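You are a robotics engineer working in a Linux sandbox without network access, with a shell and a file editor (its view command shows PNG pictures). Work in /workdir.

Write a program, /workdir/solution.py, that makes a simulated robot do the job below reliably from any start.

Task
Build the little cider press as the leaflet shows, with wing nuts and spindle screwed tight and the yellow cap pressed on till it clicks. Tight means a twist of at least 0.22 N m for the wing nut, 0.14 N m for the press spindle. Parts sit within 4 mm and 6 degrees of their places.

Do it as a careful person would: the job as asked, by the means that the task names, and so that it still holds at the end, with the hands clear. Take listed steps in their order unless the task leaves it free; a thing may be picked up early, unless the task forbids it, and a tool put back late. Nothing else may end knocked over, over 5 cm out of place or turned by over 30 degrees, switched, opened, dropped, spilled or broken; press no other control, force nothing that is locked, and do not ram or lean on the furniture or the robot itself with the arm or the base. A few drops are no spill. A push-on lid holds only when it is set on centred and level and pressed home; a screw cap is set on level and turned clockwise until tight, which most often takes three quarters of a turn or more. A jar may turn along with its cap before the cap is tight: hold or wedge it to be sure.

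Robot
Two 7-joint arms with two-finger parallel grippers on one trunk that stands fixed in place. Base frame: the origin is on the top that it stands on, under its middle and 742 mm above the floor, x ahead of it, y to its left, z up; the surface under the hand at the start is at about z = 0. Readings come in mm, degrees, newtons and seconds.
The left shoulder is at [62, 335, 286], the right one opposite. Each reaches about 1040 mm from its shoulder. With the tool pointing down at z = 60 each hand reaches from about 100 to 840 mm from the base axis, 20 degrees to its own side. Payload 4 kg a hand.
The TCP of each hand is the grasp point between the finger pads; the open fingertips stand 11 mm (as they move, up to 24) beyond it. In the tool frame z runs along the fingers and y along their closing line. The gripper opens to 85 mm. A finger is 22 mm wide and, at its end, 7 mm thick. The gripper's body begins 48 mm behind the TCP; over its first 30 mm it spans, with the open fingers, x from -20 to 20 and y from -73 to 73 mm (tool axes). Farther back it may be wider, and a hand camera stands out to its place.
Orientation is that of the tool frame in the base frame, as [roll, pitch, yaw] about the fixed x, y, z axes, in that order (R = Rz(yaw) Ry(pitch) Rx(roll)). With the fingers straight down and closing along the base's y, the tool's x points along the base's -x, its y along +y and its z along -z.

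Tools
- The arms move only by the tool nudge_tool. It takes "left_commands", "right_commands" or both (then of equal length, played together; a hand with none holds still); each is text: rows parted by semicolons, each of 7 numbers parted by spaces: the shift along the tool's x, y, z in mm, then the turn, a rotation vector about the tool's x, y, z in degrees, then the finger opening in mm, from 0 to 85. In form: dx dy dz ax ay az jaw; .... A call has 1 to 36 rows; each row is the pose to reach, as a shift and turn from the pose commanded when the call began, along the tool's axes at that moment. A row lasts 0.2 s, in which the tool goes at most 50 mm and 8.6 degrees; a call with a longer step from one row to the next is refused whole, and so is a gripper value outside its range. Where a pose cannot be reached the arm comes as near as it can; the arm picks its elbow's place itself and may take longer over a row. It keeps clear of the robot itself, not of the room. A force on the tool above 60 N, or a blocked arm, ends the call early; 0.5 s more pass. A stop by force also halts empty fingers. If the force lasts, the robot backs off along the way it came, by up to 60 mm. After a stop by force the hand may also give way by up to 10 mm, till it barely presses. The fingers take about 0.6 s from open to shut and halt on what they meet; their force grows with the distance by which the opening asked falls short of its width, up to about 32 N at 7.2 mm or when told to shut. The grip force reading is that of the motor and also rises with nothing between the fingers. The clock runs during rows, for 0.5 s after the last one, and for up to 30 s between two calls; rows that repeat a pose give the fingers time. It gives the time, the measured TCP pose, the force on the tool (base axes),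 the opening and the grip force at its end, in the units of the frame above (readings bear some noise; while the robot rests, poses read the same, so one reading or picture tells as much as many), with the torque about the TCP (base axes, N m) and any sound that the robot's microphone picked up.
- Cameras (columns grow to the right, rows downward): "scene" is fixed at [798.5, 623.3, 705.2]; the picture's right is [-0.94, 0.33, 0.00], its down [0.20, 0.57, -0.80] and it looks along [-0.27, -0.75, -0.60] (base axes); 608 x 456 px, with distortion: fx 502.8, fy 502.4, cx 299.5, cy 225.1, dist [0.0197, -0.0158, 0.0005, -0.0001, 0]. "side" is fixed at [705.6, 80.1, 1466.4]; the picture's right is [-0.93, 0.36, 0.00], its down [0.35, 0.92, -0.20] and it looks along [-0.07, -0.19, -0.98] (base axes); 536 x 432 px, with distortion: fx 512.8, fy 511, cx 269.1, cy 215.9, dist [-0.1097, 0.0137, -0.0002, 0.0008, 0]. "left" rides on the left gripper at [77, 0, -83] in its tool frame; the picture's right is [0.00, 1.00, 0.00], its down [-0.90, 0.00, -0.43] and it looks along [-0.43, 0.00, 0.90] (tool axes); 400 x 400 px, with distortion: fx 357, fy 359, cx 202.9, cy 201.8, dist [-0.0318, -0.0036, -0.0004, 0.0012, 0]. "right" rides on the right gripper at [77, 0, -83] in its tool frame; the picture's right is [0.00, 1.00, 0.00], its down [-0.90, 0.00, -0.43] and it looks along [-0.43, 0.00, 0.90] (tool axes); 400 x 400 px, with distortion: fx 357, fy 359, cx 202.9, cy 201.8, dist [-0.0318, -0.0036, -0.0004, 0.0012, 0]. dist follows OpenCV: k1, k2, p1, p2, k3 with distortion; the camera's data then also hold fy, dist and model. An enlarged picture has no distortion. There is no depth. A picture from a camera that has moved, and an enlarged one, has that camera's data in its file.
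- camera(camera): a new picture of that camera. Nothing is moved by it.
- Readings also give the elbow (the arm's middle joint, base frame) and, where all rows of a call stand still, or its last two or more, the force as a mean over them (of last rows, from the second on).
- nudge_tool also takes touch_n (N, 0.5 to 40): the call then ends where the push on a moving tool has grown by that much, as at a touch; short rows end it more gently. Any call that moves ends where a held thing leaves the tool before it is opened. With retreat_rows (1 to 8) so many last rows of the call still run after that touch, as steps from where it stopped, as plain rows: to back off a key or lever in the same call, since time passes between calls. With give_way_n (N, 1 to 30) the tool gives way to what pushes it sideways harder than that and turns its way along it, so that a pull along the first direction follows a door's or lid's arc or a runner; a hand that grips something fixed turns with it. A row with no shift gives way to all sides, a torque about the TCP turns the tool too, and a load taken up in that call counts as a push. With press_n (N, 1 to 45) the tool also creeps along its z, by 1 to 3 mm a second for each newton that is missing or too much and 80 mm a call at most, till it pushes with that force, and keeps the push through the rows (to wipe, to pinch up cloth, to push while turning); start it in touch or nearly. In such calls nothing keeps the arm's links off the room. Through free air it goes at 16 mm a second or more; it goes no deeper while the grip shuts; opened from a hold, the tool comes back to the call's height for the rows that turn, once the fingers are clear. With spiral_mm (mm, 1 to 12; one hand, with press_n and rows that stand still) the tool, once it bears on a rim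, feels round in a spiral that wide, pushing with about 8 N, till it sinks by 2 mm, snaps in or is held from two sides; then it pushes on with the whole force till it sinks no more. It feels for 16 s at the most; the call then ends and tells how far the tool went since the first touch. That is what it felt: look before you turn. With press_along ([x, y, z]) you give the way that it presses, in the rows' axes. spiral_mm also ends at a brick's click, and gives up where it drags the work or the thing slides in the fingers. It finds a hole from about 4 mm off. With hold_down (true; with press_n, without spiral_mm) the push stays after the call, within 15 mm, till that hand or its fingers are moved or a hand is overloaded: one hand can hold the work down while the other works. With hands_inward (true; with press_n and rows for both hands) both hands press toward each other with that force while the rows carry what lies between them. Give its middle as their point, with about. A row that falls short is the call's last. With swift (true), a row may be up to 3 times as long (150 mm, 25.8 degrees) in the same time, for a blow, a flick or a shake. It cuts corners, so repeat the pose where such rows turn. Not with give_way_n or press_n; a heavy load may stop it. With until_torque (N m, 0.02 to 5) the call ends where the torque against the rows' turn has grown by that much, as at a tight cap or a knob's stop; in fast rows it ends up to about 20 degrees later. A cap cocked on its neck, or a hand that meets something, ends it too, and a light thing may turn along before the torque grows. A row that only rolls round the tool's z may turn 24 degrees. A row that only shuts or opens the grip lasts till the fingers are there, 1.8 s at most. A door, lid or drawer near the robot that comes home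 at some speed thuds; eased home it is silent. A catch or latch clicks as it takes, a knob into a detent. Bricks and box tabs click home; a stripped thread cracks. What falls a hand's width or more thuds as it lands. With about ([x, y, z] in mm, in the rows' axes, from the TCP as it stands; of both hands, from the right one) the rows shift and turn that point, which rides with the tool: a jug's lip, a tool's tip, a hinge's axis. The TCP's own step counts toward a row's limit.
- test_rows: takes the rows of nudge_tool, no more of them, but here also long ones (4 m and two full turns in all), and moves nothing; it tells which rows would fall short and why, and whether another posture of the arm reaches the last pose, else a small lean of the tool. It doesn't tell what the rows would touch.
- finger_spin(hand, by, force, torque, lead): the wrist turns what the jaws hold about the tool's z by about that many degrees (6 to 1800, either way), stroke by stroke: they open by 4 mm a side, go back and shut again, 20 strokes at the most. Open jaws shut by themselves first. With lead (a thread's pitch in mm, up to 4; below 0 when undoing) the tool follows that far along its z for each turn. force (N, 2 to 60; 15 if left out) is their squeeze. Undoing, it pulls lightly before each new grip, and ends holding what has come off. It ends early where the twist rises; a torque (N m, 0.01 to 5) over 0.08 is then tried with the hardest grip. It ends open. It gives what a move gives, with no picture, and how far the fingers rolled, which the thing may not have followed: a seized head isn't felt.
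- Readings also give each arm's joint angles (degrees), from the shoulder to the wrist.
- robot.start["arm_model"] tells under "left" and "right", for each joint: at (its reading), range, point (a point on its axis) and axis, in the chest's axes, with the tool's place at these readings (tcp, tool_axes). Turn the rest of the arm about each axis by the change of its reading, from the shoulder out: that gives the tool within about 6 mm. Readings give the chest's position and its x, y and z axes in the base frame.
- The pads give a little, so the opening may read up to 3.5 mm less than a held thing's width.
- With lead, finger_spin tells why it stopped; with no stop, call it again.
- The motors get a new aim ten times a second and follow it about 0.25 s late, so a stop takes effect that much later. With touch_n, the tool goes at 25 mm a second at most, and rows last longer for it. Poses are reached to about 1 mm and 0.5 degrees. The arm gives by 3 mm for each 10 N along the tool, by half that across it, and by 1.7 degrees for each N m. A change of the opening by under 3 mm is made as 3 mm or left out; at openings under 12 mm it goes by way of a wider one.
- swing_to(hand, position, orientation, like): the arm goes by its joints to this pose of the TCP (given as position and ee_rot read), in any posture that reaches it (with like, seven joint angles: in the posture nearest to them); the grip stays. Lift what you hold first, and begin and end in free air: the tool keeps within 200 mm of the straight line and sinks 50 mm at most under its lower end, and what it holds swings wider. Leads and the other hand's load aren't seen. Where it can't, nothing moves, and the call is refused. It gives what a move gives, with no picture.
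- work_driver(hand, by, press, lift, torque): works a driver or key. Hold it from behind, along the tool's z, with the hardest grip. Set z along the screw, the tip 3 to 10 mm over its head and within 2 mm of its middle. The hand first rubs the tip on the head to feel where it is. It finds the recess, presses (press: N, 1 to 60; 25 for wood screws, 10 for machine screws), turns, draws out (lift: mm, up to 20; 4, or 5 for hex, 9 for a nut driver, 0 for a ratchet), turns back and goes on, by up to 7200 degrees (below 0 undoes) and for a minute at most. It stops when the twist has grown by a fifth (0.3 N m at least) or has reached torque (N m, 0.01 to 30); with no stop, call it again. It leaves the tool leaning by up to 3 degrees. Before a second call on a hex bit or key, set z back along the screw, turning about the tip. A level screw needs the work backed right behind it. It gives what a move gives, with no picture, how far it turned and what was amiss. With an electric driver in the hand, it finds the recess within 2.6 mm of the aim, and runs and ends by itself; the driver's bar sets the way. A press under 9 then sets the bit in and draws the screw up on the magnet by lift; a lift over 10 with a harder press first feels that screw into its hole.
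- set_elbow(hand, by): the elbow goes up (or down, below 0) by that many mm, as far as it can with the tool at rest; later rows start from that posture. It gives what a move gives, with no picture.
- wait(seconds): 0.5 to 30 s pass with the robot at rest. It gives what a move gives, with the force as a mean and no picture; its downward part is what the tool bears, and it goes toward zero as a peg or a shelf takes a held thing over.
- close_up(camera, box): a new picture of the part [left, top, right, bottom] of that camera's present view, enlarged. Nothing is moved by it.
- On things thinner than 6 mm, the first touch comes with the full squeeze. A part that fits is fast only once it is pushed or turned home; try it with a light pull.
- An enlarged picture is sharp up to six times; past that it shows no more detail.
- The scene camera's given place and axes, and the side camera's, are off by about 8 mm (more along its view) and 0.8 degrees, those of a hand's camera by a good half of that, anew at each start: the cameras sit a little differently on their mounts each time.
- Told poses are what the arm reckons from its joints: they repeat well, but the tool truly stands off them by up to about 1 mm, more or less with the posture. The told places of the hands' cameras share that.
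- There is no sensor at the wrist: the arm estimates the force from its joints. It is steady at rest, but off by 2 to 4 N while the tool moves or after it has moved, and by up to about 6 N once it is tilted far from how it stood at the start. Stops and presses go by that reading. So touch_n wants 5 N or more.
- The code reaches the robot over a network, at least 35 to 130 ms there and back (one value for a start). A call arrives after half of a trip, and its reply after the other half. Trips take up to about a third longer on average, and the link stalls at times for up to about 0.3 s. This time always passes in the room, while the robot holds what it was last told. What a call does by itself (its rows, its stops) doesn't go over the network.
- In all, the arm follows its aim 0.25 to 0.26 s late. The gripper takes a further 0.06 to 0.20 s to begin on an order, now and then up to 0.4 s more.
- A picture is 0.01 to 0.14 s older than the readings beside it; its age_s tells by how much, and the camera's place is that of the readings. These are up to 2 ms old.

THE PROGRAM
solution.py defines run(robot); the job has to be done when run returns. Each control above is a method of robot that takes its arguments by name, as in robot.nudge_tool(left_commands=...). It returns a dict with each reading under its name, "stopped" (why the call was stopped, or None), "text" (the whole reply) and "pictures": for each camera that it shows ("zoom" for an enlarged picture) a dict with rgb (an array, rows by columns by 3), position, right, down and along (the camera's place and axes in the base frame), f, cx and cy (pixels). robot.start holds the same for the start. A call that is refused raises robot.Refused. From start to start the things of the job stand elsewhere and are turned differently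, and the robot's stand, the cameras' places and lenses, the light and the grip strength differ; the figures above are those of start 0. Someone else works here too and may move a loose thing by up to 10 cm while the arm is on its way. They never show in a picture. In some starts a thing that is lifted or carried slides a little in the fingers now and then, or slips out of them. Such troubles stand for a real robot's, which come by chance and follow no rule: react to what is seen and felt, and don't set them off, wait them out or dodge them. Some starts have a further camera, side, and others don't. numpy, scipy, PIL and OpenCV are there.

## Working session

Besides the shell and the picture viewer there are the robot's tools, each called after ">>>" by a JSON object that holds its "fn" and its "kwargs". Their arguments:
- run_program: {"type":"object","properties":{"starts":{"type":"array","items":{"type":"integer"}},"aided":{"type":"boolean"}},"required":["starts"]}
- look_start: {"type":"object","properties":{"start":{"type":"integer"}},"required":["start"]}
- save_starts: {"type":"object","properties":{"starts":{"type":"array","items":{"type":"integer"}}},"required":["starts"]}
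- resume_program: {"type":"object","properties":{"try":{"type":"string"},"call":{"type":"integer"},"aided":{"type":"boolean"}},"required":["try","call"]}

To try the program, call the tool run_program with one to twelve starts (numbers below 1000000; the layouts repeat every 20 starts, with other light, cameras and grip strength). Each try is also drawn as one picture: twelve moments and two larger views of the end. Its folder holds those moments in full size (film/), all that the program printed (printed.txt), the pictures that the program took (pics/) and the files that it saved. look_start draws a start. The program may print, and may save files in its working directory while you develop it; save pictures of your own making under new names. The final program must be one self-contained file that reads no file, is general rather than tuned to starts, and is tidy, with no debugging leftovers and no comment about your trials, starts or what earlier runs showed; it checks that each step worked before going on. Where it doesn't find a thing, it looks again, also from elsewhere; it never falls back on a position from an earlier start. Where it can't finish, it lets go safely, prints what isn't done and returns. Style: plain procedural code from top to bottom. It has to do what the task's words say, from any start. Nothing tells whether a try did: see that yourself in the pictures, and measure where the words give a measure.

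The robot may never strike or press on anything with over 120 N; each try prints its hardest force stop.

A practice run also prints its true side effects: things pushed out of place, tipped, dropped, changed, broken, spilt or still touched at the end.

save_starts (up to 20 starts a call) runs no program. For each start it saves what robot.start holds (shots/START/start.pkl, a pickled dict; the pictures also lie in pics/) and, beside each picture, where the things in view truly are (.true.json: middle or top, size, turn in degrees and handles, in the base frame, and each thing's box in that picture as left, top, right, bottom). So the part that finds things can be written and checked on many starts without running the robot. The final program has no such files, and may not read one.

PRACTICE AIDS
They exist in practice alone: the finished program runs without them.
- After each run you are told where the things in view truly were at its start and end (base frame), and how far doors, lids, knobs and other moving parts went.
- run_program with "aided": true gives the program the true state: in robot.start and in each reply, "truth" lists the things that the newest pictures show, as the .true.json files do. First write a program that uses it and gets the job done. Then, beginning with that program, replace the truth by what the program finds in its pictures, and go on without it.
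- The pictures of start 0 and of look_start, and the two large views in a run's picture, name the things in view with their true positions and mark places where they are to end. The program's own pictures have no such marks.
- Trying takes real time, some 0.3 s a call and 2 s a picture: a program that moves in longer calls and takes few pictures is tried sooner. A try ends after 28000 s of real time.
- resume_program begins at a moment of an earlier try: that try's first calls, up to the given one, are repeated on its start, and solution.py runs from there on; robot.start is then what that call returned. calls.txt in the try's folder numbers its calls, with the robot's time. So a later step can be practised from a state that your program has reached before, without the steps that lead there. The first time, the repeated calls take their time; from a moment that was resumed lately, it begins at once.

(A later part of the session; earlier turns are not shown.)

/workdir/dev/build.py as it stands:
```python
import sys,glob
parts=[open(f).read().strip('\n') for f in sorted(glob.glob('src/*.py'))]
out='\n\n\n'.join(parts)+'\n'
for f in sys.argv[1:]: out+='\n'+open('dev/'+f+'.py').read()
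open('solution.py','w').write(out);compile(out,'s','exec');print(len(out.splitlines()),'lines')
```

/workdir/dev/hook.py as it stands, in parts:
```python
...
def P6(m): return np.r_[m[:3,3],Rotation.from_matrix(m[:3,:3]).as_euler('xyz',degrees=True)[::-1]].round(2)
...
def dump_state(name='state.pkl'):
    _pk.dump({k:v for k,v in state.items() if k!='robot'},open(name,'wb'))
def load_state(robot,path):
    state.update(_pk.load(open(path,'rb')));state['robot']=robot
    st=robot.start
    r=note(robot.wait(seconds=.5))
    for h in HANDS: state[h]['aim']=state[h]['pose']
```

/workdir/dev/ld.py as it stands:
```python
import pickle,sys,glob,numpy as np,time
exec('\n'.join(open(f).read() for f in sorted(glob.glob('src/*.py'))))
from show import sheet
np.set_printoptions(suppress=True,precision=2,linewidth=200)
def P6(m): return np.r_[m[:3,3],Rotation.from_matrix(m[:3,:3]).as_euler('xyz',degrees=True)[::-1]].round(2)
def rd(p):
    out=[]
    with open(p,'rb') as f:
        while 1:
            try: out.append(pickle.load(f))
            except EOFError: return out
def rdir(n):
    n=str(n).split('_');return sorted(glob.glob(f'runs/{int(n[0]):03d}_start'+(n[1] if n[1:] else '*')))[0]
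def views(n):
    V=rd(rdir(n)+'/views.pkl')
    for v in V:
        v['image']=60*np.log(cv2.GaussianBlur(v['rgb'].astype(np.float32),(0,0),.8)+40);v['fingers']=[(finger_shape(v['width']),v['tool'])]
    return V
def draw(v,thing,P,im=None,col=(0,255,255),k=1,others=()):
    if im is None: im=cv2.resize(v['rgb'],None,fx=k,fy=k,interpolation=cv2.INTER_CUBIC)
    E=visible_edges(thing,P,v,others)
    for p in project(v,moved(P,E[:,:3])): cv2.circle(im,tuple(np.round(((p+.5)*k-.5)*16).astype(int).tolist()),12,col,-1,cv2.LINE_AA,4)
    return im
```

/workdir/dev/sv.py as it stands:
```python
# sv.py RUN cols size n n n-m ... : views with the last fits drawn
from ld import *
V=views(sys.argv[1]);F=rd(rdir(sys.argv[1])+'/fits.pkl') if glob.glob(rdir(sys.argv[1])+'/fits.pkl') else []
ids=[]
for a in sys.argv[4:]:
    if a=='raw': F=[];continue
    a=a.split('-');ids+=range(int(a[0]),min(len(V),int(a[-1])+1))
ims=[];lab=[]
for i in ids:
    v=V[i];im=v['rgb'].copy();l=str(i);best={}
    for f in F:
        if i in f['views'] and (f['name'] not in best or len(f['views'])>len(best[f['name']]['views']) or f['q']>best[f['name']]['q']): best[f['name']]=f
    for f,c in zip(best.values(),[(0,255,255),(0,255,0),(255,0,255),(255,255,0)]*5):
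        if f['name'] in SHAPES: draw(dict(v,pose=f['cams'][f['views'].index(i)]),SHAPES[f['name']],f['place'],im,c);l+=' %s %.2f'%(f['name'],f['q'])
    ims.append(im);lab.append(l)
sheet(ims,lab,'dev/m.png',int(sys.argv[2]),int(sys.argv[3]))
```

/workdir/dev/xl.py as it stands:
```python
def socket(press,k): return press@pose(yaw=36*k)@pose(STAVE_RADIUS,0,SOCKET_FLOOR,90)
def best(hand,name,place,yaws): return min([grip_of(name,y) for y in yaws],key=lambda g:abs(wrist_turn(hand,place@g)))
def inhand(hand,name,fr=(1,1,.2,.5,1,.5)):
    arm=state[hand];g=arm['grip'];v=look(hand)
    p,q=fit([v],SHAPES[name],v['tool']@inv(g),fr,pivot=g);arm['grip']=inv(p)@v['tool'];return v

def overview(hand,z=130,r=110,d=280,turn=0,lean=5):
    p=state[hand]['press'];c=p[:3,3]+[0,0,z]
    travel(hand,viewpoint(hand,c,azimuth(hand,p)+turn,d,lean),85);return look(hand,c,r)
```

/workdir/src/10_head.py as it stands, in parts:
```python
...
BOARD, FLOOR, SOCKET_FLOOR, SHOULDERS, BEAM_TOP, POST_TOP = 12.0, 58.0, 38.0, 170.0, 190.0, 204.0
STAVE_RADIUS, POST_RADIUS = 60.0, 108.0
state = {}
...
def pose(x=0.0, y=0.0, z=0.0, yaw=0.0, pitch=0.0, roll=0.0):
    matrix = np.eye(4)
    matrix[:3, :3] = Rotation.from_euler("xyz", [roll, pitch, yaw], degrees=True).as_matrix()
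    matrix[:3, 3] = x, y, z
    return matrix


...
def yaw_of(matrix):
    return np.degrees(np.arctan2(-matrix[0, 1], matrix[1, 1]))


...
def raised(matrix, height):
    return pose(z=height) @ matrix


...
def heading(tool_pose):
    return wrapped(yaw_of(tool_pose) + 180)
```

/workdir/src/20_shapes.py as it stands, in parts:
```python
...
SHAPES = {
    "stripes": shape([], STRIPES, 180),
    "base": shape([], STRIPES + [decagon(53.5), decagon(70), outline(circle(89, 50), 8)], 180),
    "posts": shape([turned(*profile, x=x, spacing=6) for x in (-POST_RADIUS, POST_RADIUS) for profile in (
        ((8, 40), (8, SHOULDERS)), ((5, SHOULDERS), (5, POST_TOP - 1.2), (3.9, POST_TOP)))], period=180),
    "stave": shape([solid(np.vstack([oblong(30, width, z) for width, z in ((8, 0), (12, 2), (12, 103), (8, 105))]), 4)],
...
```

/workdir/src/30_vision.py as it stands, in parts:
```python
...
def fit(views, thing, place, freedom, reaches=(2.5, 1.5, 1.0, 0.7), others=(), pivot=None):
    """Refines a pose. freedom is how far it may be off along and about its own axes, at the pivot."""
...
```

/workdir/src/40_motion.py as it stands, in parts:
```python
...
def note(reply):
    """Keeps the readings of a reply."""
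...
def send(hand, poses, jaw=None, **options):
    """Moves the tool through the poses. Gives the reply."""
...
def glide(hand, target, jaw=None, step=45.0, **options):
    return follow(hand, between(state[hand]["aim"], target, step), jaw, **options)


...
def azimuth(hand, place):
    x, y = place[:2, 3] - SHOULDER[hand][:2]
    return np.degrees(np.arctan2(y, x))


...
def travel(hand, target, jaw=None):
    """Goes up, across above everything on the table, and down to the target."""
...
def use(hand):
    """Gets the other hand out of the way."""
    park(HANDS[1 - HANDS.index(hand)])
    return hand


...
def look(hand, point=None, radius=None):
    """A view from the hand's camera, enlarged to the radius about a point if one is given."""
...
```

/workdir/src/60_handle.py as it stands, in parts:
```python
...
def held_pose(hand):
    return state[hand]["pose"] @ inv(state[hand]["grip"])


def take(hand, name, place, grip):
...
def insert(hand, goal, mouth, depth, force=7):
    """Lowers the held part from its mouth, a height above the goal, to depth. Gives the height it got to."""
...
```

>>> {"fn": "resume_program", "kwargs": {"try": "011_start0", "call": 313}}

```text
start 0: the program ran to its end; ended at 552 s after 106 calls; force stops 0; side effects: none; picture: runs/012_start0/film.png
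truly, at the start (base frame, mm): oak stave middle [627.0, -530.0, 65.0], turned 90.0 degrees; oak stave middle [627.0, -484.0, 65.0], turned 90.0 degrees; oak stave middle [627.0, -438.0, 65.0], turned 90.0 degrees; oak stave middle [627.0, -392.0, 65.0], turned 90.0 degrees; oak stave middle [627.0, -346.0, 65.0], turned 90.0 degrees; oak stave middle [559.0, -530.0, 65.0], turned 90.0 degrees; oak stave middle [559.0, -484.0, 65.0], turned 90.0 degrees; oak stave middle [559.0, -438.0, 65.0], turned 90.0 degrees; oak stave middle [559.0, -392.0, 65.0], turned 90.0 degrees; oak stave middle [559.0, -346.0, 65.0], turned 90.0 degrees; steel hoop middle [430.0, -435.0, 24.0], turned 90.0 degrees; pressing plate middle [410.0, 85.0, 41.0], turned 90.0 degrees; pressing block middle [395.0, 220.0, 40.0], turned 90.0 degrees; cross beam middle [615.0, -145.0, 22.0], turned 90.0 degrees; press handle middle [515.0, 115.0, 19.0], turned 90.0 degrees; wing nut middle [605.0, 130.0, 24.0], turned 90.0 degrees
truly, at the end (base frame, mm): oak stave middle [490.0, -96.0, 91.0], turned -126.0 degrees; oak stave middle [512.0, -127.0, 91.0], turned -162.0 degrees; oak stave middle [512.0, -164.0, 91.0], turned 162.0 degrees; oak stave middle [490.0, -193.0, 91.0], turned -54.0 degrees; oak stave middle [455.0, -205.0, 91.0], turned -90.0 degrees; oak stave middle [420.0, -97.0, 91.0], turned 126.0 degrees; oak stave middle [420.0, -194.0, 91.0], turned -126.0 degrees; oak stave middle [398.0, -164.0, 91.0], turned -162.0 degrees; oak stave middle [398.0, -126.0, 91.0], turned 162.0 degrees; oak stave middle [455.0, -85.0, 91.0], turned 90.0 degrees; steel hoop middle [455.0, -144.0, 135.0], turned -178.0 degrees; pressing plate middle [455.0, -147.0, 87.0], turned 41.0 degrees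; pressing block middle [454.0, -147.0, 100.0], turned 90.0 degrees; cross beam middle [455.0, -145.0, 180.0], turned 90.0 degrees; press handle middle [515.0, 115.0, 19.0], turned 90.0 degrees; wing nut middle [605.0, 130.0, 24.0], turned 90.0 degrees
.03  12.02  -0.     0.01  -0.  ] d [-0.74  0.03  0.02 -0.    0.01  0.  ] q 0.74
w 15.7 [ 3.   0.1 -2.9] [ 0.01  0.49 -0.11]
  fit ['plate'] [6] [ 454.85 -144.89  158.45  -49.78    0.57   -0.64] d [-0.01  0.2   1.33 -0.55  0.62 -0.  ] q 0.83
   err [-0.2   0.33]
   err [ 0.3  -0.27]
   err [ 0.41 -0.07]
  send right 3 {'touch_n': 7} [ 453.9 -144.2  118.1    0.1   -0.6  179.9] e [ 0.69 -0.67 -4.26  0.22 -0.13  0.01] F [ 2.3 -0.4 -1.8] T [0.27 0.39 0.13] w 15.7 t 473.0 stopped in row 3 (right hand): the force on the tool changed by as much as was asked; the commanded pose now lies on the row's line, as far along as the tool got {} 
   at [-0.65  0.68  1.26 -0.01  0.26  0.04] [ 2.3 -0.4 -1.8]
  fit ['plate'] [8] [ 453.33 -144.99   59.25  -49.89    0.17   -0.48] d [-0.76 -1.02  1.25 -0.48  0.17  0.  ] q 0.65
  fit ['block'] [9] [394.98 219.84  11.98  89.94  -0.     0.  ] d [-0.16  0.02 -0.02  0.   -0.   -0.06] q 0.92
w 40.0 [ 0.5 -0.4 -0.1] [ 0.11  0.05 -0.14]
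  fit ['block'] [10] [ 454.12 -145.83  155.3    89.59    1.18   -0.24] d [-0.26 -0.16 -0.58 -0.26  1.19 -0.26] q 0.99
   err [-0.18  0.78]
   err [-0.08 -0.32]
  send left 14 {'touch_n': 7} [ 455.4 -148.3  131.   -89.8    0.9  179.8] e [ 0.7  -0.47 -6.94  0.16  0.08  0.18] F [-2.3 -0.7  2.5] T [ 0.13 -0.29  0.08] w 40.0 t 506.8 stopped in row 14 (left hand): the force on the tool changed by as much as was asked; the commanded pose now lies on the row's line, as far along as the tool got {} 
   at [ -1.52  -0.83 -28.08  -0.19   0.08  -0.15] [-2.3 -0.7  2.5]
  fit ['block'] [12] [ 453.63 -147.2    71.09   89.87    0.46   -0.34] d [-0.71  0.39 -1.23 -0.58  0.37 -0.01] q 0.90
  fit ['beam'] [13] [ 614.8  -145.08   12.     90.08    0.     -0.  ] d [-0.08  0.2  -0.   -0.    0.    0.08] q 1.14
w 33.9 [ 3.2 -0.4 -6.5] [0.06 0.52 0.06]
  fit ['beam'] [14] [ 454.22 -143.96  214.9    90.02    0.21   -0.03] d [ 0.37  0.1  -0.09  0.01  0.1  -0.1 ] q 0.93
   err [ 0.41 -0.3 ]
   err [0.15 0.55]
   err [-0.35 -0.25]
  send right 10 {'touch_n': 7} [ 454.4 -144.4  196.1   90.1   -0.2  179.9] e [ 0.66 -0.12 -2.9  -0.1  -0.    0.13] F [ 2.2 -0.6 -3.4] T [0.04 0.4  0.1 ] w 33.9 t 544.1 stopped in row 10 (right hand): the force on the tool changed by as much as was asked; the commanded pose now lies on the row's line, as far along as the tool got {} 
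   at [ 0.65  0.25 -0.1  -0.13  0.   -0.1 ] [ 2.2 -0.6 -3.4]
  fit ['beam'] [16] [ 454.1  -144.43  168.9    90.04   -0.14   -0.48] d [ 0.49  0.49 -1.1  -0.48 -0.14 -0.07] q 0.90
```

```bash
cd /workdir; head -14 runs/012_start0/printed.txt | cut -c1-220; python3 dev/sv.py 12 4 400 0-16; ls runs/012_start0/pics | grep -v json | tr '\n' ' '
```

```text
  fit ['hoop'] [0] [ 429.73 -434.64   11.99    0.      0.01    0.01] d [-0.27  0.36 -0.01  0.01  0.01  0.  ] q 0.96
w 15.1 [ 1.4 -0.1 -3.4] [-0.04  0.31 -0.11]
  fit ['hoop'] [1] [ 427.95 -434.85   61.41    0.04    0.98    0.18] d [-2.42  0.2  -0.31  0.34  0.79 -0.  ] q 1.06
  fit ['hoop'] [2] [ 455.44 -144.51  159.29   89.89   -0.45    0.47] d [ 0.51 -0.06  1.43  0.66 -0.41  0.01] q 0.99
   err [0.09 0.74]
   err [-0.05 -1.07]
   err [0.33 0.1 ]
   at [ 0.8   0.17  9.97 -0.3  -0.12  0.01] [ 1.2 -1.4 -2.3]
  fit ['hoop'] [4] [ 455.2  -144.38  123.14   90.11    0.31    0.09] d [ 0.54 -0.6   0.14  0.09  0.31  0.  ] q 1.06
  fit ['plate'] [5] [409.26  85.03  12.02  -0.     0.01  -0.  ] d [-0.74  0.03  0.02 -0.    0.01  0.  ] q 0.74
w 15.7 [ 3.   0.1 -2.9] [ 0.01  0.49 -0.11]
  fit ['plate'] [6] [ 454.85 -144.89  158.45  -49.78    0.57   -0.64] d [-0.01  0.2   1.33 -0.55  0.62 -0.  ] q 0.83
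   err [-0.2   0.33]
   err [ 0.3  -0.27]
357_zoom.png 362_zoom.png 368_zoom.png 371_zoom.png 372_zoom.png 382_zoom.png 383_zoom.png 388_zoom.png 391_zoom.png 398_zoom.png 409_zoom.png 414_zoom.png 420_zoom.png 427_zoom.png 428_zoom.png 435_zoom.png 441_zoom.png 446_zoom.png 453_zoom.png 463_zoom.png 468_zoom.png 469_zoom.png 
```

View /workdir/dev/m.png

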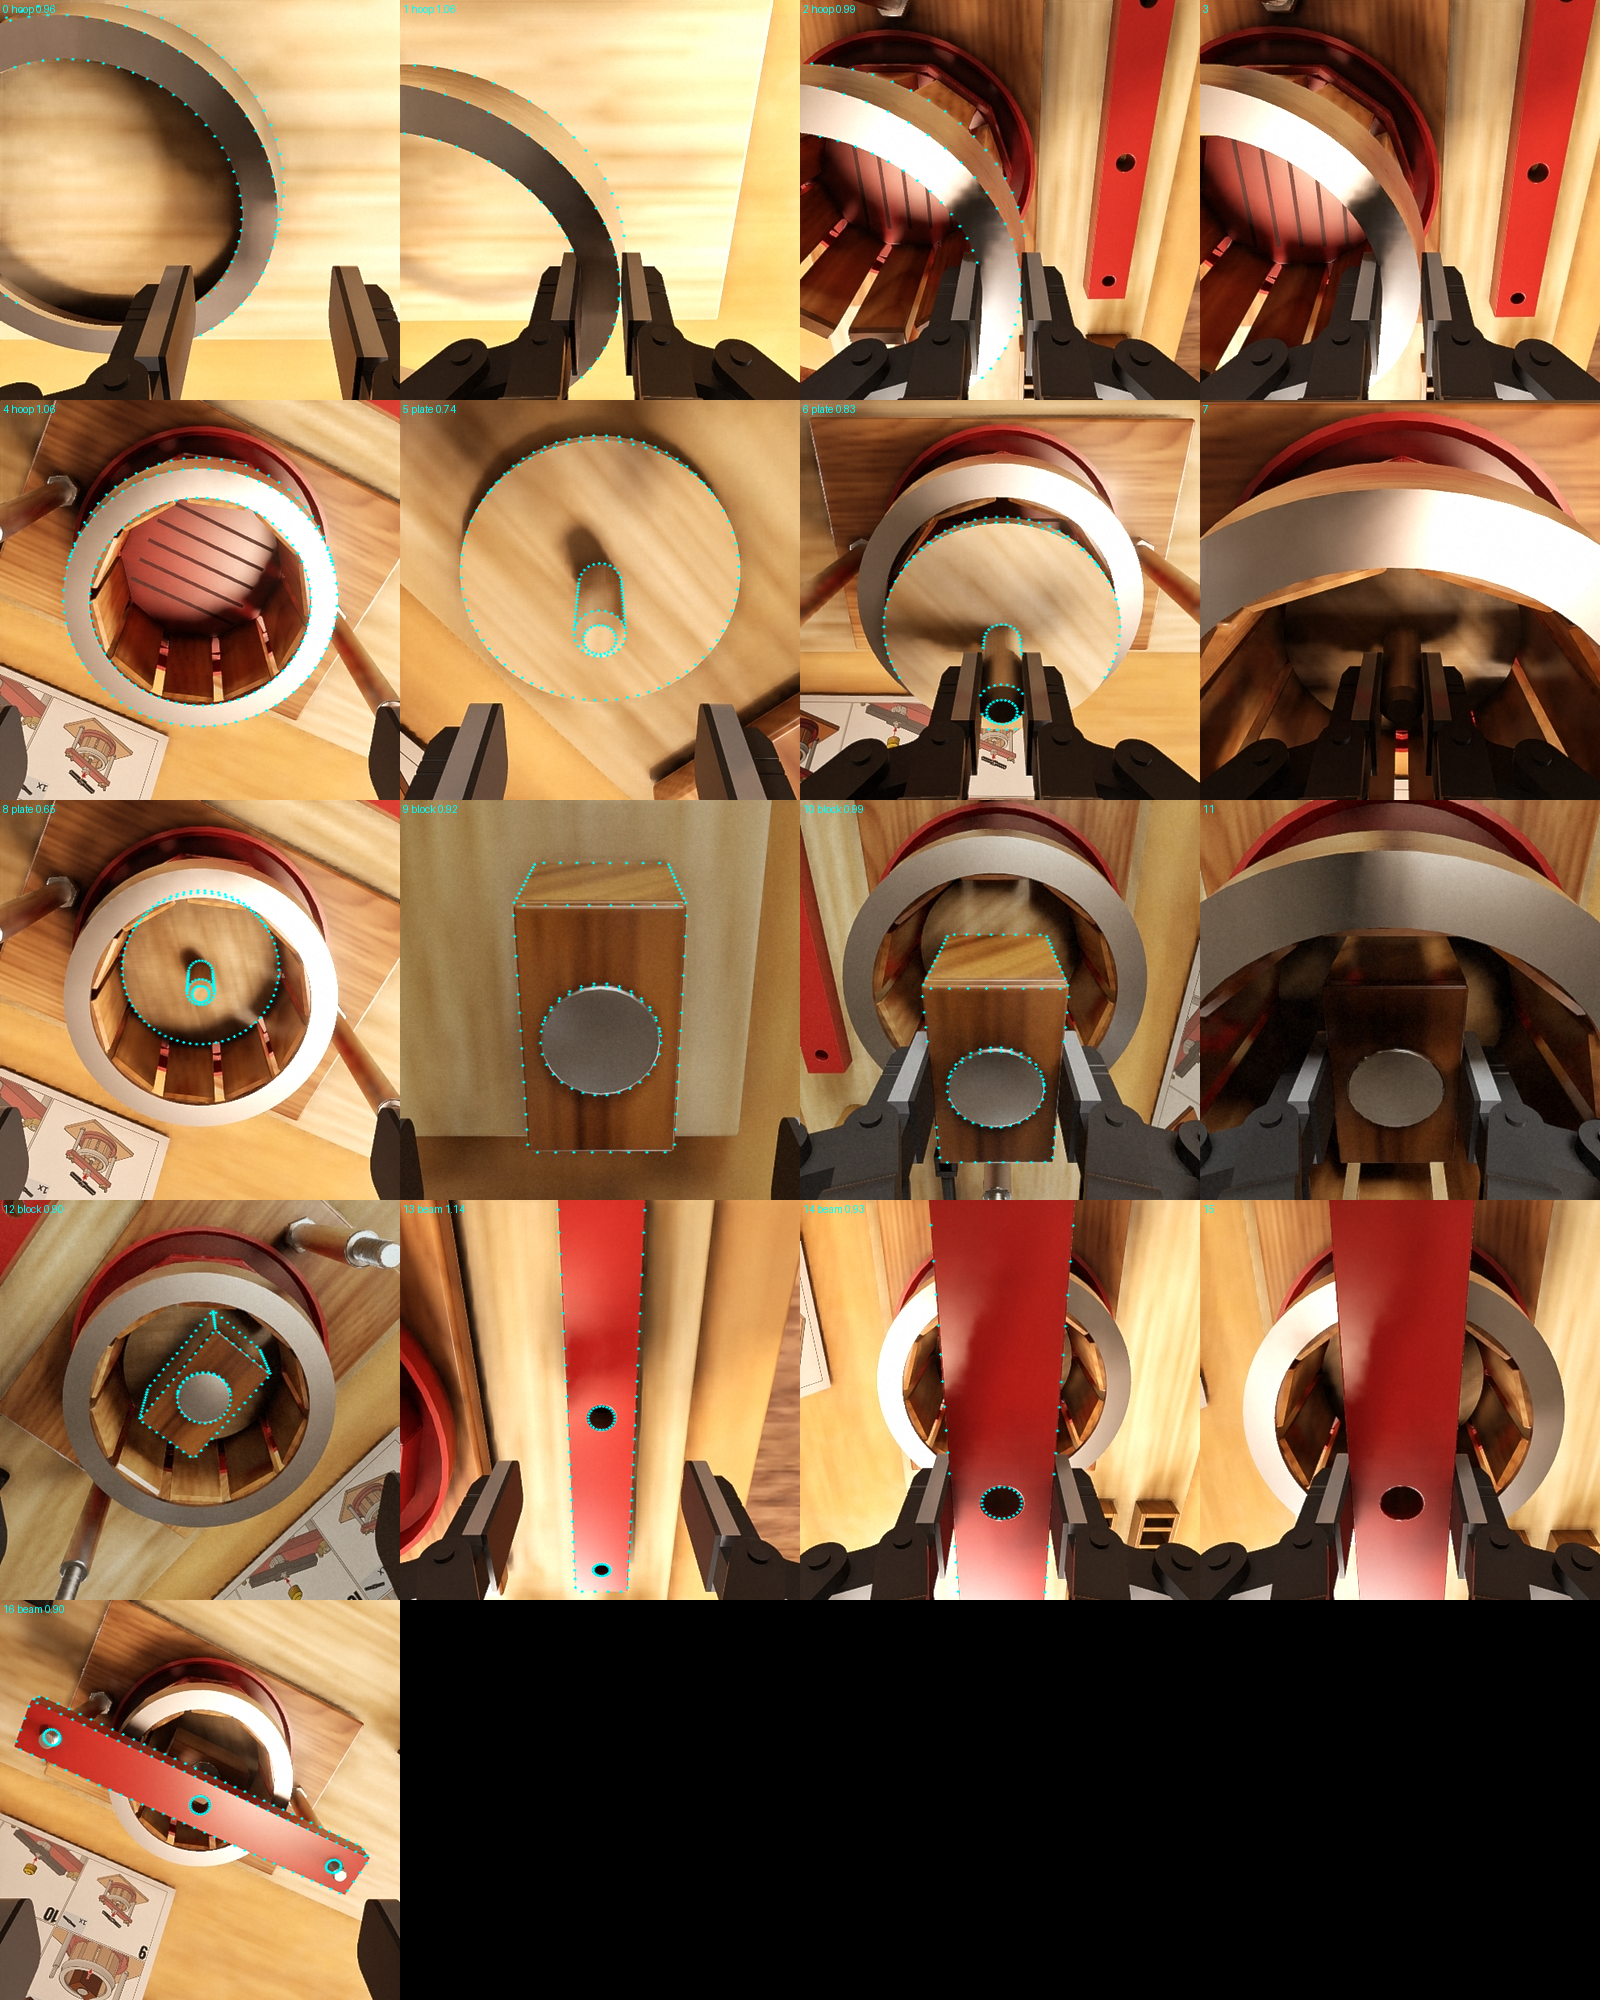

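```bash
cd /workdir
tail -1 runs/012_start0/calls.txt; tail -3 runs/012_start0/calls.txt; cat > dev/x5.py <<'E'
def brief(r,hand):
    a=state[hand];t=r['text']
    print('   ',P6(a['pose']),'F',a['force'],'T',a['torque'],'w',a['width'],'j7',a['joints'][6],r['time_s'],r['stopped'],{k:v for k,v in r.items() if not any(k.startswith(p) for p in('left','right','chest','text','time','stopped','pictures'))})
def run(robot):
    load_state(robot,'/workdir/runs/012_start0/state.pkl');state['vfit']=1;state['vsend']=0
    hand=use('left');arm=state[hand];press=arm['press']
    place=pose(605,130,BOARD,90)
    take(hand,'nut',place,best(hand,'nut',place,(0,180)));print('w',arm['width'],arm['force'],arm['torque'])
    g=arm['grip'];post=press@pose(POST_RADIUS,0,BEAM_TOP)
    goal=pose(*post[:3,3],azimuth(hand,post)+90-heading(g))
    travel(hand,raised(goal@g,25));v=inhand(hand,'nut',(3,1,1,1,3,3));look(hand,goal[:3,3]+[0,0,25],30)
    insert(hand,goal,14,-3,5);look(hand,goal[:3,3]+[0,0,15],30)
    for k in range(14):
        a=arm['aim']
        r=send(hand,[a@pose(yaw=15*(i+1)) for i in range(12)],0,until_torque=0.3);brief(r,hand)
        if r['stopped']: break
        a=arm['aim']
        send(hand,[a]*3+[a@pose(yaw=-22.5*(i+1)) for i in range(8)],62)
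        if k%2==0:
            v=look(hand,goal[:3,3]+[0,0,15],30);p,q=fit([v],SHAPES['nut'],pose(*post[:2,3],held_pose(hand)[2,3],yaw_of(held_pose(hand))),(.1,.1,3,.1,.1,10))
            glide(hand,raised(arm['aim'],p[2,3]-held_pose(hand)[2,3]))
        brief(send(hand,[arm['aim']]*2,0),hand)
    look(hand,goal[:3,3]+[0,0,15],30)
    dump_state()
E
python3 - <<'E'
s=open('dev/x5.py').read();i=s.index('def run');open('dev/xl.py','a').write(s[:i]);open('dev/x5.py','w').write(s[i:])
E
python3 dev/build.py hook xl x5
```

```text
419 552.0 s close_up
417 551.8 s wait
418 551.8 s close_up
419 552.0 s close_up
731 lines
```

>>> {"fn": "resume_program", "kwargs": {"try": "012_start0", "call": 419}}

```text
start 0: the program ran to its end; ended at 713 s after 82 calls; force stops 0; side effects: cp nut1 is still touched; picture: runs/013_start0/film.png
truly, at the start (base frame, mm): oak stave middle [627.0, -530.0, 65.0], turned 90.0 degrees; oak stave middle [627.0, -484.0, 65.0], turned 90.0 degrees; oak stave middle [627.0, -438.0, 65.0], turned 90.0 degrees; oak stave middle [627.0, -392.0, 65.0], turned 90.0 degrees; oak stave middle [627.0, -346.0, 65.0], turned 90.0 degrees; oak stave middle [559.0, -530.0, 65.0], turned 90.0 degrees; oak stave middle [559.0, -484.0, 65.0], turned 90.0 degrees; oak stave middle [559.0, -438.0, 65.0], turned 90.0 degrees; oak stave middle [559.0, -392.0, 65.0], turned 90.0 degrees; oak stave middle [559.0, -346.0, 65.0], turned 90.0 degrees; steel hoop middle [430.0, -435.0, 24.0], turned 90.0 degrees; pressing plate middle [410.0, 85.0, 41.0], turned 90.0 degrees; pressing block middle [395.0, 220.0, 40.0], turned 90.0 degrees; cross beam middle [615.0, -145.0, 22.0], turned 90.0 degrees; press handle middle [515.0, 115.0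, 19.0], turned 90.0 degrees; wing nut middle [605.0, 130.0, 24.0], turned 90.0 degrees
truly, at the end (base frame, mm): oak stave middle [491.0, -97.0, 91.0], turned -126.0 degrees; oak stave middle [512.0, -127.0, 91.0], turned -162.0 degrees; oak stave middle [512.0, -164.0, 91.0], turned 162.0 degrees; oak stave middle [490.0, -194.0, 91.0], turned -54.0 degrees; oak stave middle [455.0, -206.0, 91.0], turned -90.0 degrees; oak stave middle [420.0, -97.0, 91.0], turned 126.0 degrees; oak stave middle [420.0, -194.0, 91.0], turned -126.0 degrees; oak stave middle [398.0, -164.0, 91.0], turned -162.0 degrees; oak stave middle [398.0, -126.0, 91.0], turned 162.0 degrees; oak stave middle [455.0, -85.0, 91.0], turned 90.0 degrees; steel hoop middle [456.0, -145.0, 135.0], turned -178.0 degrees; pressing plate middle [455.0, -147.0, 87.0], turned 41.0 degrees; pressing block middle [454.0, -147.0, 100.0], turned 90.0 degrees; cross beam middle [455.0, -145.0, 180.0], turned 90.0 degrees; press handle middle [515.0, 115.0, 19.0], turned 90.0 degrees; wing nut middle [455.0, -37.0, 201.0], turned -144.0 degrees
7 -52.9 650.7 None {}
    [ 455.3  -36.6  220.  -132.4    1.2 -179.3] F [-2.7  3.2  1.6] T [ 0.16 -0.18  0.08] w 19.9 j7 61.9 654.5 None {}
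  fit ['nut'] [7] [ 454.77  -37.45  194.23 -134.64    0.     -0.02] d [-0.    0.11 -0.68 -0.02  0.   -1.07] q 0.63
    [454.2 -38.  220.8  47.5  -0.8 179.7] F [-0.92 -0.38  1.48] T [ 0.06 -0.07  0.  ] w 19.9 j7 -52.6 662.0 None {}
    [ 455.2  -36.9  220.1 -132.5    0.9 -179.4] F [-3.7  1.3  0.9] T [-0.03 -0.34  0.12] w 19.9 j7 62.2 665.1 None {}
    [453.8 -38.3 220.4  47.7  -0.8 179.5] F [-1.05 -3.11  2.03] T [ 0.22 -0.08 -0.05] w 19.9 j7 -52.7 670.4 None {}
    [ 455.6  -36.5  219.6 -132.4    1.1 -179.3] F [-2.7  2.6  3.2] T [ 0.19 -0.23 -0.03] w 19.9 j7 62.0 673.4 None {}
  send left 11 {} [453.6 -38.8 220.5  47.7  -0.9 179.3] e [-3.03  0.09 -0.96  0.   -0.2  -0.1 ] F [ 0.1 -1.1  0.1] T [ 0.25  0.03 -0.06] w 62.7 t 678.1 None {} [79.3, 54.5, 82.3, 76.2, -53.5, 90.8, -52.7]
  fit ['nut'] [8] [ 454.78  -37.46  193.   -134.97    0.     -0.03] d [-0.    0.14 -1.61 -0.03  0.   -1.39] q 0.57
    [454.1 -38.1 219.   47.5  -0.9 179.4] F [ 0.01 -1.51  0.43] T [ 0.38  0.08 -0.03] w 19.9 j7 -52.5 681.7 None {}
    [ 455.2  -36.7  218.3 -132.7    1.  -179.4] F [-2.9  1.1  1.3] T [ 0.23 -0.33  0.15] w 19.9 j7 62.2 685.9 None {}
    [454.  -38.3 218.7  47.7  -0.8 179.5] F [-0.28 -0.23  1.58] T [ 0.03 -0.08  0.1 ] w 19.9 j7 -52.6 691.2 None {}
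    [ 455.3  -36.8  217.9 -132.6    1.1 -179.2] F [0.6 0.4 1.2] T [ 0.28  0.26 -0.09] w 19.9 j7 62.0 694.2 None {}
  fit ['nut'] [9] [ 454.82  -37.5   191.21 -135.35    0.     -0.04] d [ 0.    0.18 -1.3  -0.04  0.   -1.98] q 0.47
    [454.5 -38.  217.4  47.7  -0.8 179.5] F [-2.77  0.72  1.57] T [-0.01 -0.41  0.08] w 19.9 j7 -52.5 701.8 None {}
    [ 455.   -37.3  216.6 -132.3    0.8 -179.3] F [-2.7  1.2  2.2] T [ 0.02 -0.06  0.18] w 19.9 j7 61.6 704.7 None {}
    [454.3 -38.1 217.5  47.7  -0.8 179.6] F [-1.28 -1.05  1.42] T [ 0.32  0.06 -0.12] w 19.9 j7 -52.6 710.2 None {}
  send left 12 {'until_torque': 0.3} [ 454.5  -37.6  217.2   11.9   -1.1 -179.7] e [  -0.51    0.36    0.16    0.27   -0.31 -144.17] F [-1.6  0.4  2. ] T [ 0.11 -0.35 -0.19] w 18.5 t 711.7 stopped in row 3 (left hand): the torque grew by the amount asked; the commanded pose is now the measured one {} 
    [ 454.5  -37.6  217.2   11.9   -1.1 -179.7] F [-1.6  0.4  2. ] T [ 0.11 -0.35 -0.19] w 18.5 j7 -29.1 711.7 stopped in row 3 (left hand): the torque grew by the amount asked; the commanded pose is now the measured one {}
```

```bash
cd /workdir; head -22 runs/013_start0/printed.txt | cut -c1-220; python3 dev/sv.py 13 4 400 0-11
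```

```text
  fit ['nut'] [0] [604.96 130.18  12.    90.57  -0.    -0.  ] d [ 0.18  0.04  0.   -0.   -0.    0.57] q 0.72
w 19.9 [ 0.6 -0.8  2.2] [ 0.01  0.01 -0.02]
  fit ['nut'] [1] [ 454.22  -36.94  215.19 -134.74   -1.27    0.05] d [ 0.1  -0.31 -0.01 -0.18 -1.14 -1.14] q 0.63
   err [-0.11  0.36]
   err [-0.21 -0.34]
   err [-0.21 -0.04]
  send left 5 {'touch_n': 5} [453.8 -38.4 225.1  47.7  -0.9 179.7] e [  0.02   0.03 -12.11  -0.01  -0.04  -0.04] F [-1.1 -1.6  1.3] T [ 0.39 -0.01  0.04] w 19.9 t 584.1 stopped in row 4 (left hand): the force on the tool
   at [ 0.04  0.17  9.11  0.03 -0.04  0.01] [-1.1 -1.6  1.3]
    [ 455.2  -36.3  224.5 -132.4    1.  -179.4] F [-0.1  1.  -1. ] T [ 0.26 -0.34  0.05] w 19.9 j7 62.7 589.2 None {}
  send left 11 {} [454.2 -38.9 225.3  47.6  -0.8 179.4] e [-2.58  1.02 -0.83  0.   -0.2  -0.  ] F [-1.7 -1.   2.3] T [ 0.18 -0.27  0.03] w 61.9 t 593.2 None {} [79.2, 54.7, 83.2, 75.4, -54.0, 92.0, -52.6]
  fit ['nut'] [4] [ 454.72  -37.39  198.6  -132.76   -0.     -0.01] d [-0.01  0.05 -0.71 -0.01 -0.    0.72] q 0.75
    [454.3 -37.5 224.1  47.6  -0.8 179.6] F [-2.54 -1.56  1.95] T [ 0.37 -0.25  0.02] w 19.9 j7 -52.5 596.8 None {}
    [ 455.   -37.   223.5 -132.5    0.9 -179.4] F [-3.9  2.3  1.8] T [ 0.21 -0.27  0.03] w 19.9 j7 62.6 599.8 None {}
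    [453.7 -38.5 224.   47.6  -0.9 179.6] F [-0.88 -0.65  1.61] T [ 0.31  0.   -0.06] w 19.9 j7 -52.7 606.5 None {}
  send left 12 {'until_torque': 0.3} [ 455.4  -36.4  223.6 -132.5    1.4 -179.5] e [-3.04  0.3   0.52  0.03 -0.5   0.1 ] F [-1.4  5.6  1.3] T [ 0.18 -0.16 -0.07] w 19.9 t 610.3 None {} [16.6, 45.6, -55.8, 72.7, 38.3, 80.
    [ 455.4  -36.4  223.6 -132.5    1.4 -179.5] F [-1.4  5.6  1.3] T [ 0.18 -0.16 -0.07] w 19.9 j7 62.4 610.3 None {}
  fit ['nut'] [5] [ 454.77  -37.45  196.78 -133.19   -0.01   -0.03] d [-0.01  0.12 -1.13 -0.03 -0.01  0.29] q 0.45
    [454.6 -37.8 222.9  47.6  -0.8 179.6] F [-2.21 -0.42  1.7 ] T [ 0.13 -0.17 -0.03] w 19.9 j7 -52.7 619.8 None {}
    [ 455.1  -37.3  222.1 -132.4    1.2 -179.6] F [-2.2  3.8  0.6] T [ 0.19 -0.34  0.03] w 19.9 j7 62.3 624.4 None {}
    [454.3 -37.8 223.4  47.7  -0.9 179.5] F [-2.74 -1.48  2.83] T [ 0.37 -0.26  0.08] w 19.9 j7 -52.8 631.0 None {}
    [ 455.1  -37.2  222.5 -132.8    1.3 -179.3] F [-3.7  0.5  0.5] T [ 0.07 -0.23  0.07] w 19.9 j7 62.3 633.9 None {}
  fit ['nut'] [6] [ 454.76  -37.42  195.65 -132.94   -0.01   -0.02] d [-0.01  0.09 -2.05 -0.02 -0.01  0.44] q 0.65
```

View /workdir/dev/m.png

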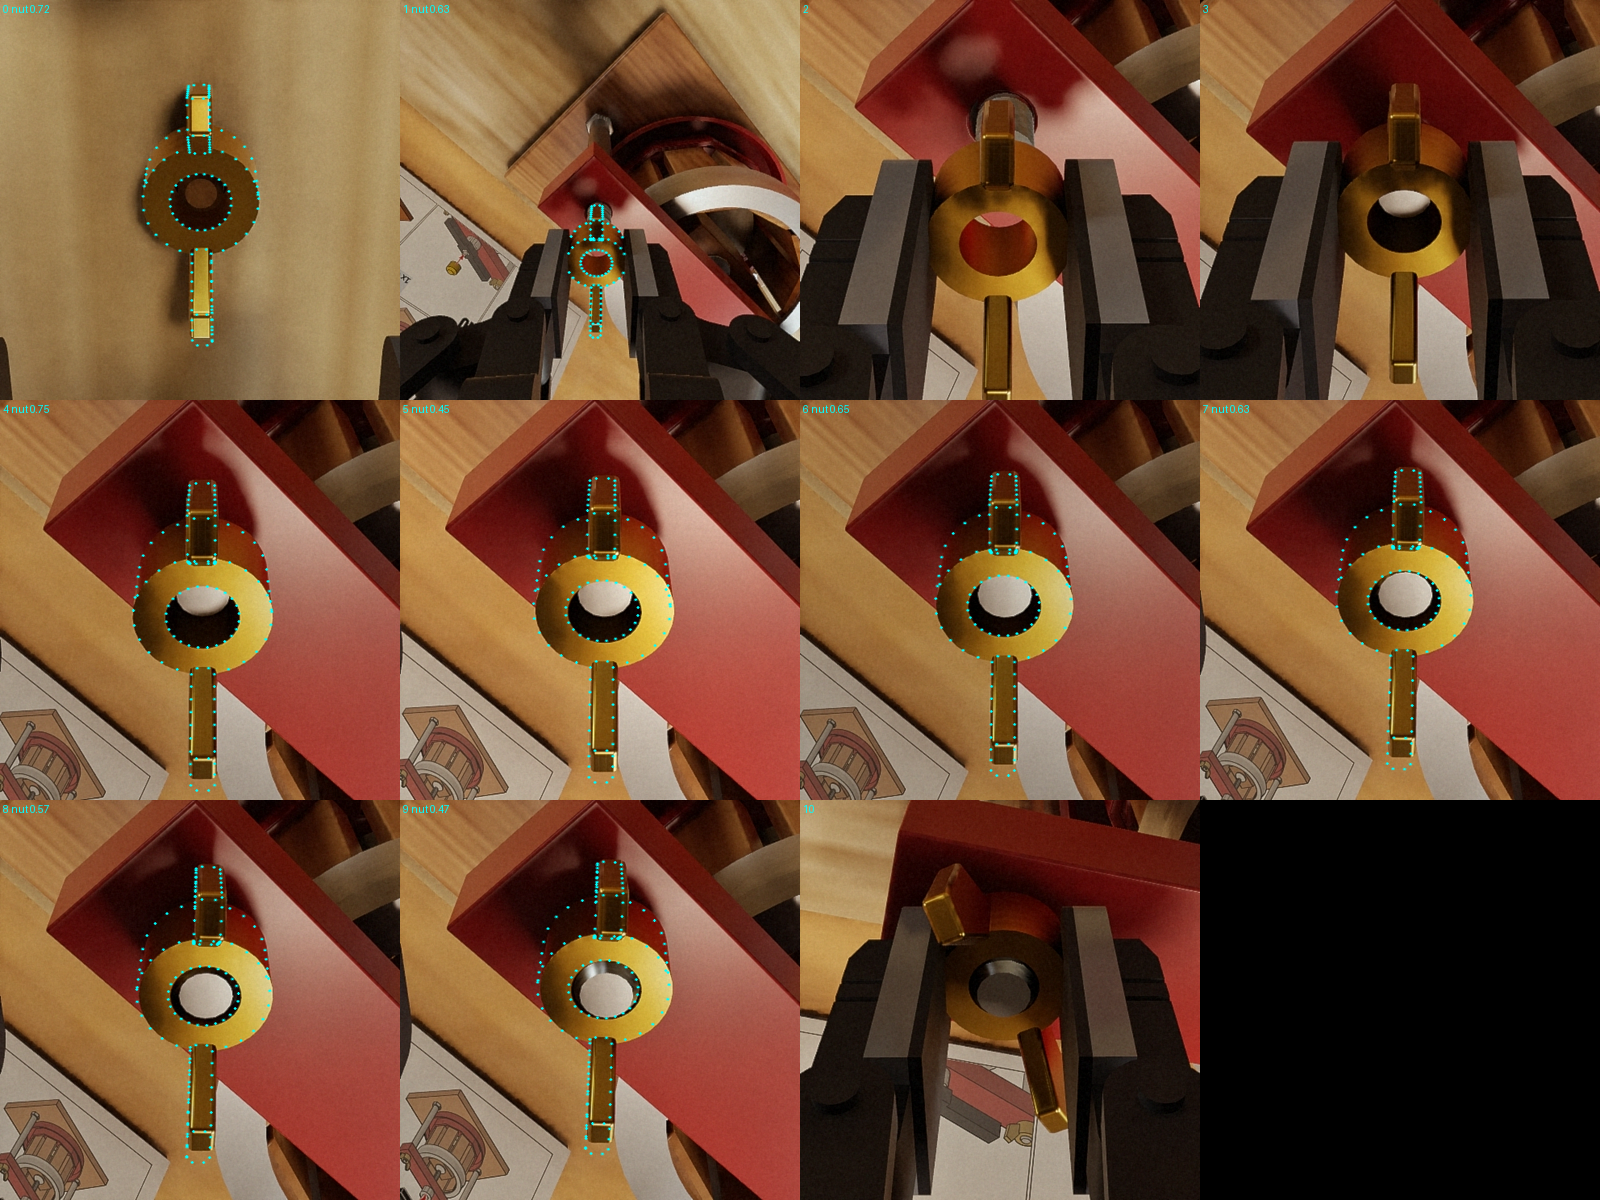

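```bash
cd /workdir; tail -6 runs/013_start0/calls.txt; cat > dev/x6.py <<'E'
def run(robot):
    load_state(robot,'/workdir/runs/013_start0/state.pkl');state['vfit']=0;state['vsend']=0
    hand='left';arm=state[hand];press=arm['press'];post=press@pose(POST_RADIUS,0,BEAM_TOP)
    def go(row,**k):
        r=note(robot.nudge_tool(left_commands=row,**k));brief(r,hand);return r
    go('0 0 0 0 0 0 0;0 0 0 0 0 0 0;0 0 0 0 0 0 0')
    for k in range(26):
        r=go('0 0 0 0 0 1.5 0;0 0 0 0 0 3 0;0 0 0 0 0 3 0;0 0 0 0 0 3 0;0 0 0 0 0 3 0')
        if k%3==2: look(hand,post[:3,3]+[0,0,15],30)
        if r['stopped'] or abs(arm['torque'][2])>3: break
    print(r['text'][:300],r['text'][-200:])
E
python3 dev/build.py hook xl x6
```

```text
496 704.7 s nudge_tool
497 708.7 s nudge_tool
498 710.2 s nudge_tool
499 711.7 s nudge_tool
500 712.8 s wait
501 712.9 s close_up
721 lines
```

>>> {"fn": "resume_program", "kwargs": {"try": "013_start0", "call": 498}}

```text
start 0: the program ran to its end; ended at 763 s after 44 calls; force stops 0; side effects: cp nut1 is still touched; picture: runs/014_start0/film.png
truly, at the start (base frame, mm): oak stave middle [627.0, -530.0, 65.0], turned 90.0 degrees; oak stave middle [627.0, -484.0, 65.0], turned 90.0 degrees; oak stave middle [627.0, -438.0, 65.0], turned 90.0 degrees; oak stave middle [627.0, -392.0, 65.0], turned 90.0 degrees; oak stave middle [627.0, -346.0, 65.0], turned 90.0 degrees; oak stave middle [559.0, -530.0, 65.0], turned 90.0 degrees; oak stave middle [559.0, -484.0, 65.0], turned 90.0 degrees; oak stave middle [559.0, -438.0, 65.0], turned 90.0 degrees; oak stave middle [559.0, -392.0, 65.0], turned 90.0 degrees; oak stave middle [559.0, -346.0, 65.0], turned 90.0 degrees; steel hoop middle [430.0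, -435.0, 24.0], turned 90.0 degrees; pressing plate middle [410.0, 85.0, 41.0], turned 90.0 degrees; pressing block middle [395.0, 220.0, 40.0], turned 90.0 degrees; cross beam middle [615.0, -145.0, 22.0], turned 90.0 degrees; press handle middle [515.0, 115.0, 19.0], turned 90.0 degrees; wing nut middle [605.0, 130.0, 24.0], turned 90.0 degrees
truly, at the end (base frame, mm): oak stave middle [491.0, -97.0, 91.0], turned -126.0 degrees; oak stave middle [512.0, -127.0, 91.0], turned -162.0 degrees; oak stave middle [512.0, -164.0, 91.0], turned 162.0 degrees; oak stave middle [490.0, -194.0, 91.0], turned -54.0 degrees; oak stave middle [455.0, -206.0, 91.0], turned -90.0 degrees; oak stave middle [420.0, -97.0, 91.0], turned 126.0 degrees; oak stave middle [420.0, -194.0, 91.0], turned -126.0 degrees; oak stave middle [455.0, -85.0, 91.0], turned 90.0 degrees; steel hoop middle [455.0, -145.0, 135.0], turned -178.0 degrees; pressing plate middle [455.0, -147.0, 87.0], turned 41.0 degrees; pressing block middle [454.0, -147.0, 100.0], turned 90.0 degrees; cross beam middle [455.0, -145.0, 180.0], turned 90.0 degrees; press handle middle [515.0, 115.0, 19.0], turned 90.0 degrees; wing nut middle [455.0, -37.0, 201.0], turned -171.0 degrees; wing nut middle [605.0, 205.0, 24.0], turned 90.0 degrees; press spindle middle [605.0, 55.0, 60.0], turned 90.0 degrees
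0. ] F [-1.78 -1.35  1.3 ] T [ 0.31 -0.27  0.28] w 18.5 j7 -25.4 731.9 None {}
    [454.  -37.9 217.1  14.9  -0.9 180. ] F [-2.72 -1.82  1.29] T [ 0.35 -0.31  0.34] w 18.8 j7 -22.6 733.5 None {}
    [ 454.   -37.9  217.    11.9   -1.  -179.9] F [-1.39 -0.64  0.69] T [ 0.2  -0.27  0.31] w 18.8 j7 -20.0 735.1 None {}
    [ 453.8  -37.5  217.     9.    -1.  -179.9] F [-1.13 -1.52  0.61] T [ 0.26 -0.25  0.28] w 18.8 j7 -17.4 737.8 None {}
    [ 453.8  -37.5  217.     6.4   -1.  -179.9] F [-1.07 -1.48  0.63] T [ 0.18 -0.25  0.26] w 19.3 j7 -15.0 739.4 None {}
    [ 454.1  -37.4  217.     3.2   -0.9 -179.8] F [-1.13 -1.27  0.74] T [ 0.37 -0.31  0.2 ] w 19.6 j7 -11.6 741.0 None {}
    [ 454.3  -37.5  217.     0.4   -1.  -179.6] F [ 0.4   0.2  -0.58] T [ 0.34 -0.02  0.46] w 19.6 j7 -9.2 743.8 None {}
    [ 454.3  -37.5  217.1   -2.4   -0.9 -179.6] F [ 0.29  0.65 -0.24] T [ 0.51 -0.33  0.27] w 19.6 j7 -6.7 745.3 None {}
    [ 454.6  -37.6  217.1   -5.4   -0.8 -179.4] F [-0.7   1.11  0.16] T [0.11 0.04 0.45] w 19.6 j7 -4.2 746.9 None {}
    [ 454.6  -37.7  217.1   -8.2   -0.8 -179.3] F [-0.77  2.23  0.25] T [-0.03  0.18  0.46] w 19.6 j7 -1.8 749.7 None {}
    [ 454.6  -37.7  217.   -11.    -0.8 -179.2] F [-1.25  2.04  0.16] T [0.09 0.06 0.65] w 19.9 j7 0.6 751.3 None {}
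    [ 454.6  -37.7  217.   -14.1   -0.8 -179.1] F [-1.44  1.56  0.98] T [ 0.56 -0.68  0.58] w 19.9 j7 3.3 752.9 None {}
    [ 454.6  -37.7  217.   -16.6   -1.  -179. ] F [-0.52  1.73  0.09] T [0.24 0.06 0.58] w 20.4 j7 5.5 755.6 None {}
    [ 454.6  -37.7  216.9  -19.5   -0.8 -179. ] F [-0.56  0.59  0.14] T [ 0.37 -0.02  0.75] w 20.4 j7 8.0 757.2 None {}
    [ 454.6  -37.7  216.8  -22.7   -0.9 -178.9] F [-1.2   0.15  0.04] T [ 0.54 -0.54  0.92] w 20.7 j7 10.8 758.8 None {}
    [ 454.6  -37.6  216.7  -25.5   -0.9 -179.2] F [-1.28 -1.19  1.02] T [ 0.42 -0.24  0.99] w 20.7 j7 14.1 761.7 None {}
    [ 454.5  -37.7  216.6  -28.2   -0.8 -178.9] F [0.42 0.02 0.72] T [ 0.5  -0.54  1.13] w 21.3 j7 16.3 763.3 None {}
time_s: 763.3
left_position: [454.5, -37.7, 216.6]
left_ee_rot: [-178.9, -0.8, -28.2]
left_contact_force: [0.2, 0.3, 0.8]
left_mean force: [0.42, 0.02, 0.72]
left_ft_torque: [0.5, -0.54, 1.13]
left_width: 21.3
left_grasp_force: 32.1
left_joint angles: [76.2, 47.3, 67.1, 76.3, -42.1, 82.2, 16.3]
left ]
right_elbow: [137.0, -301.9, 699.0]
left joints allow a turn about the tool's z of: [220.0, -210.0]
chest position: [0.1, -0.2, 285.9]
chest axes: [[1.0, 0.0, 0.0], [0.0, 1.0, 0.0], [0.0, 0.0, 1.0]]
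```

```bash
cd /workdir; head -12 runs/014_start0/printed.txt | cut -c1-220; python3 dev/sv.py 14 4 330 0-7
```

```text
    [454.2 -38.4 217.3  47.7  -0.8 179.5] F [-1.17 -1.36  1.63] T [0.34 0.05 0.  ] w 19.9 j7 -52.6 712.5 None {}
    [454.3 -38.2 217.3  44.8  -0.8 179.6] F [-1.65 -0.69  1.55] T [ 0.19 -0.12  0.01] w 19.9 j7 -50.0 714.1 None {}
    [454.4 -38.1 217.3  42.1  -0.8 179.7] F [-2.09 -1.04  2.05] T [ 0.11 -0.32  0.15] w 19.9 j7 -47.5 715.7 None {}
    [454.1 -38.3 217.2  38.8  -0.7 179.8] F [-2.95 -1.31  1.07] T [-0.01 -0.5   0.04] w 19.9 j7 -44.6 717.3 None {}
    [454.2 -38.2 217.2  35.8  -0.7 179.8] F [-1.37 -1.56  1.07] T [ 0.22 -0.25  0.1 ] w 19.6 j7 -42.0 720.1 None {}
    [454.  -38.3 217.2  32.7  -0.7 179.9] F [-2.37 -1.31  0.58] T [ 0.31 -0.52  0.1 ] w 19.6 j7 -39.2 721.6 None {}
    [454.  -38.1 217.1  29.7  -1.  179.7] F [-2.04 -0.73  0.81] T [ 0.25 -0.33  0.01] w 19.6 j7 -36.4 723.2 None {}
    [453.9 -38.1 217.1  26.5  -0.9 179.9] F [-0.79 -1.03  0.99] T [ 0.25 -0.1  -0.08] w 19.3 j7 -33.0 726.0 None {}
    [454.  -38.1 217.1  23.6  -0.9 179.9] F [-1.12 -1.82  0.92] T [ 0.57  0.03 -0.14] w 18.8 j7 -30.5 727.6 None {}
    [454.  -38.  217.1  20.9  -0.9 180. ] F [-0.46 -1.84  1.18] T [ 0.32 -0.03  0.1 ] w 18.5 j7 -28.0 729.2 None {}
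    [ 453.9  -38.   217.1   18.    -0.9 -180. ] F [-1.78 -1.35  1.3 ] T [ 0.31 -0.27  0.28] w 18.5 j7 -25.4 731.9 None {}
    [454.  -37.9 217.1  14.9  -0.9 180. ] F [-2.72 -1.82  1.29] T [ 0.35 -0.31  0.34] w 18.8 j7 -22.6 733.5 None {}
```

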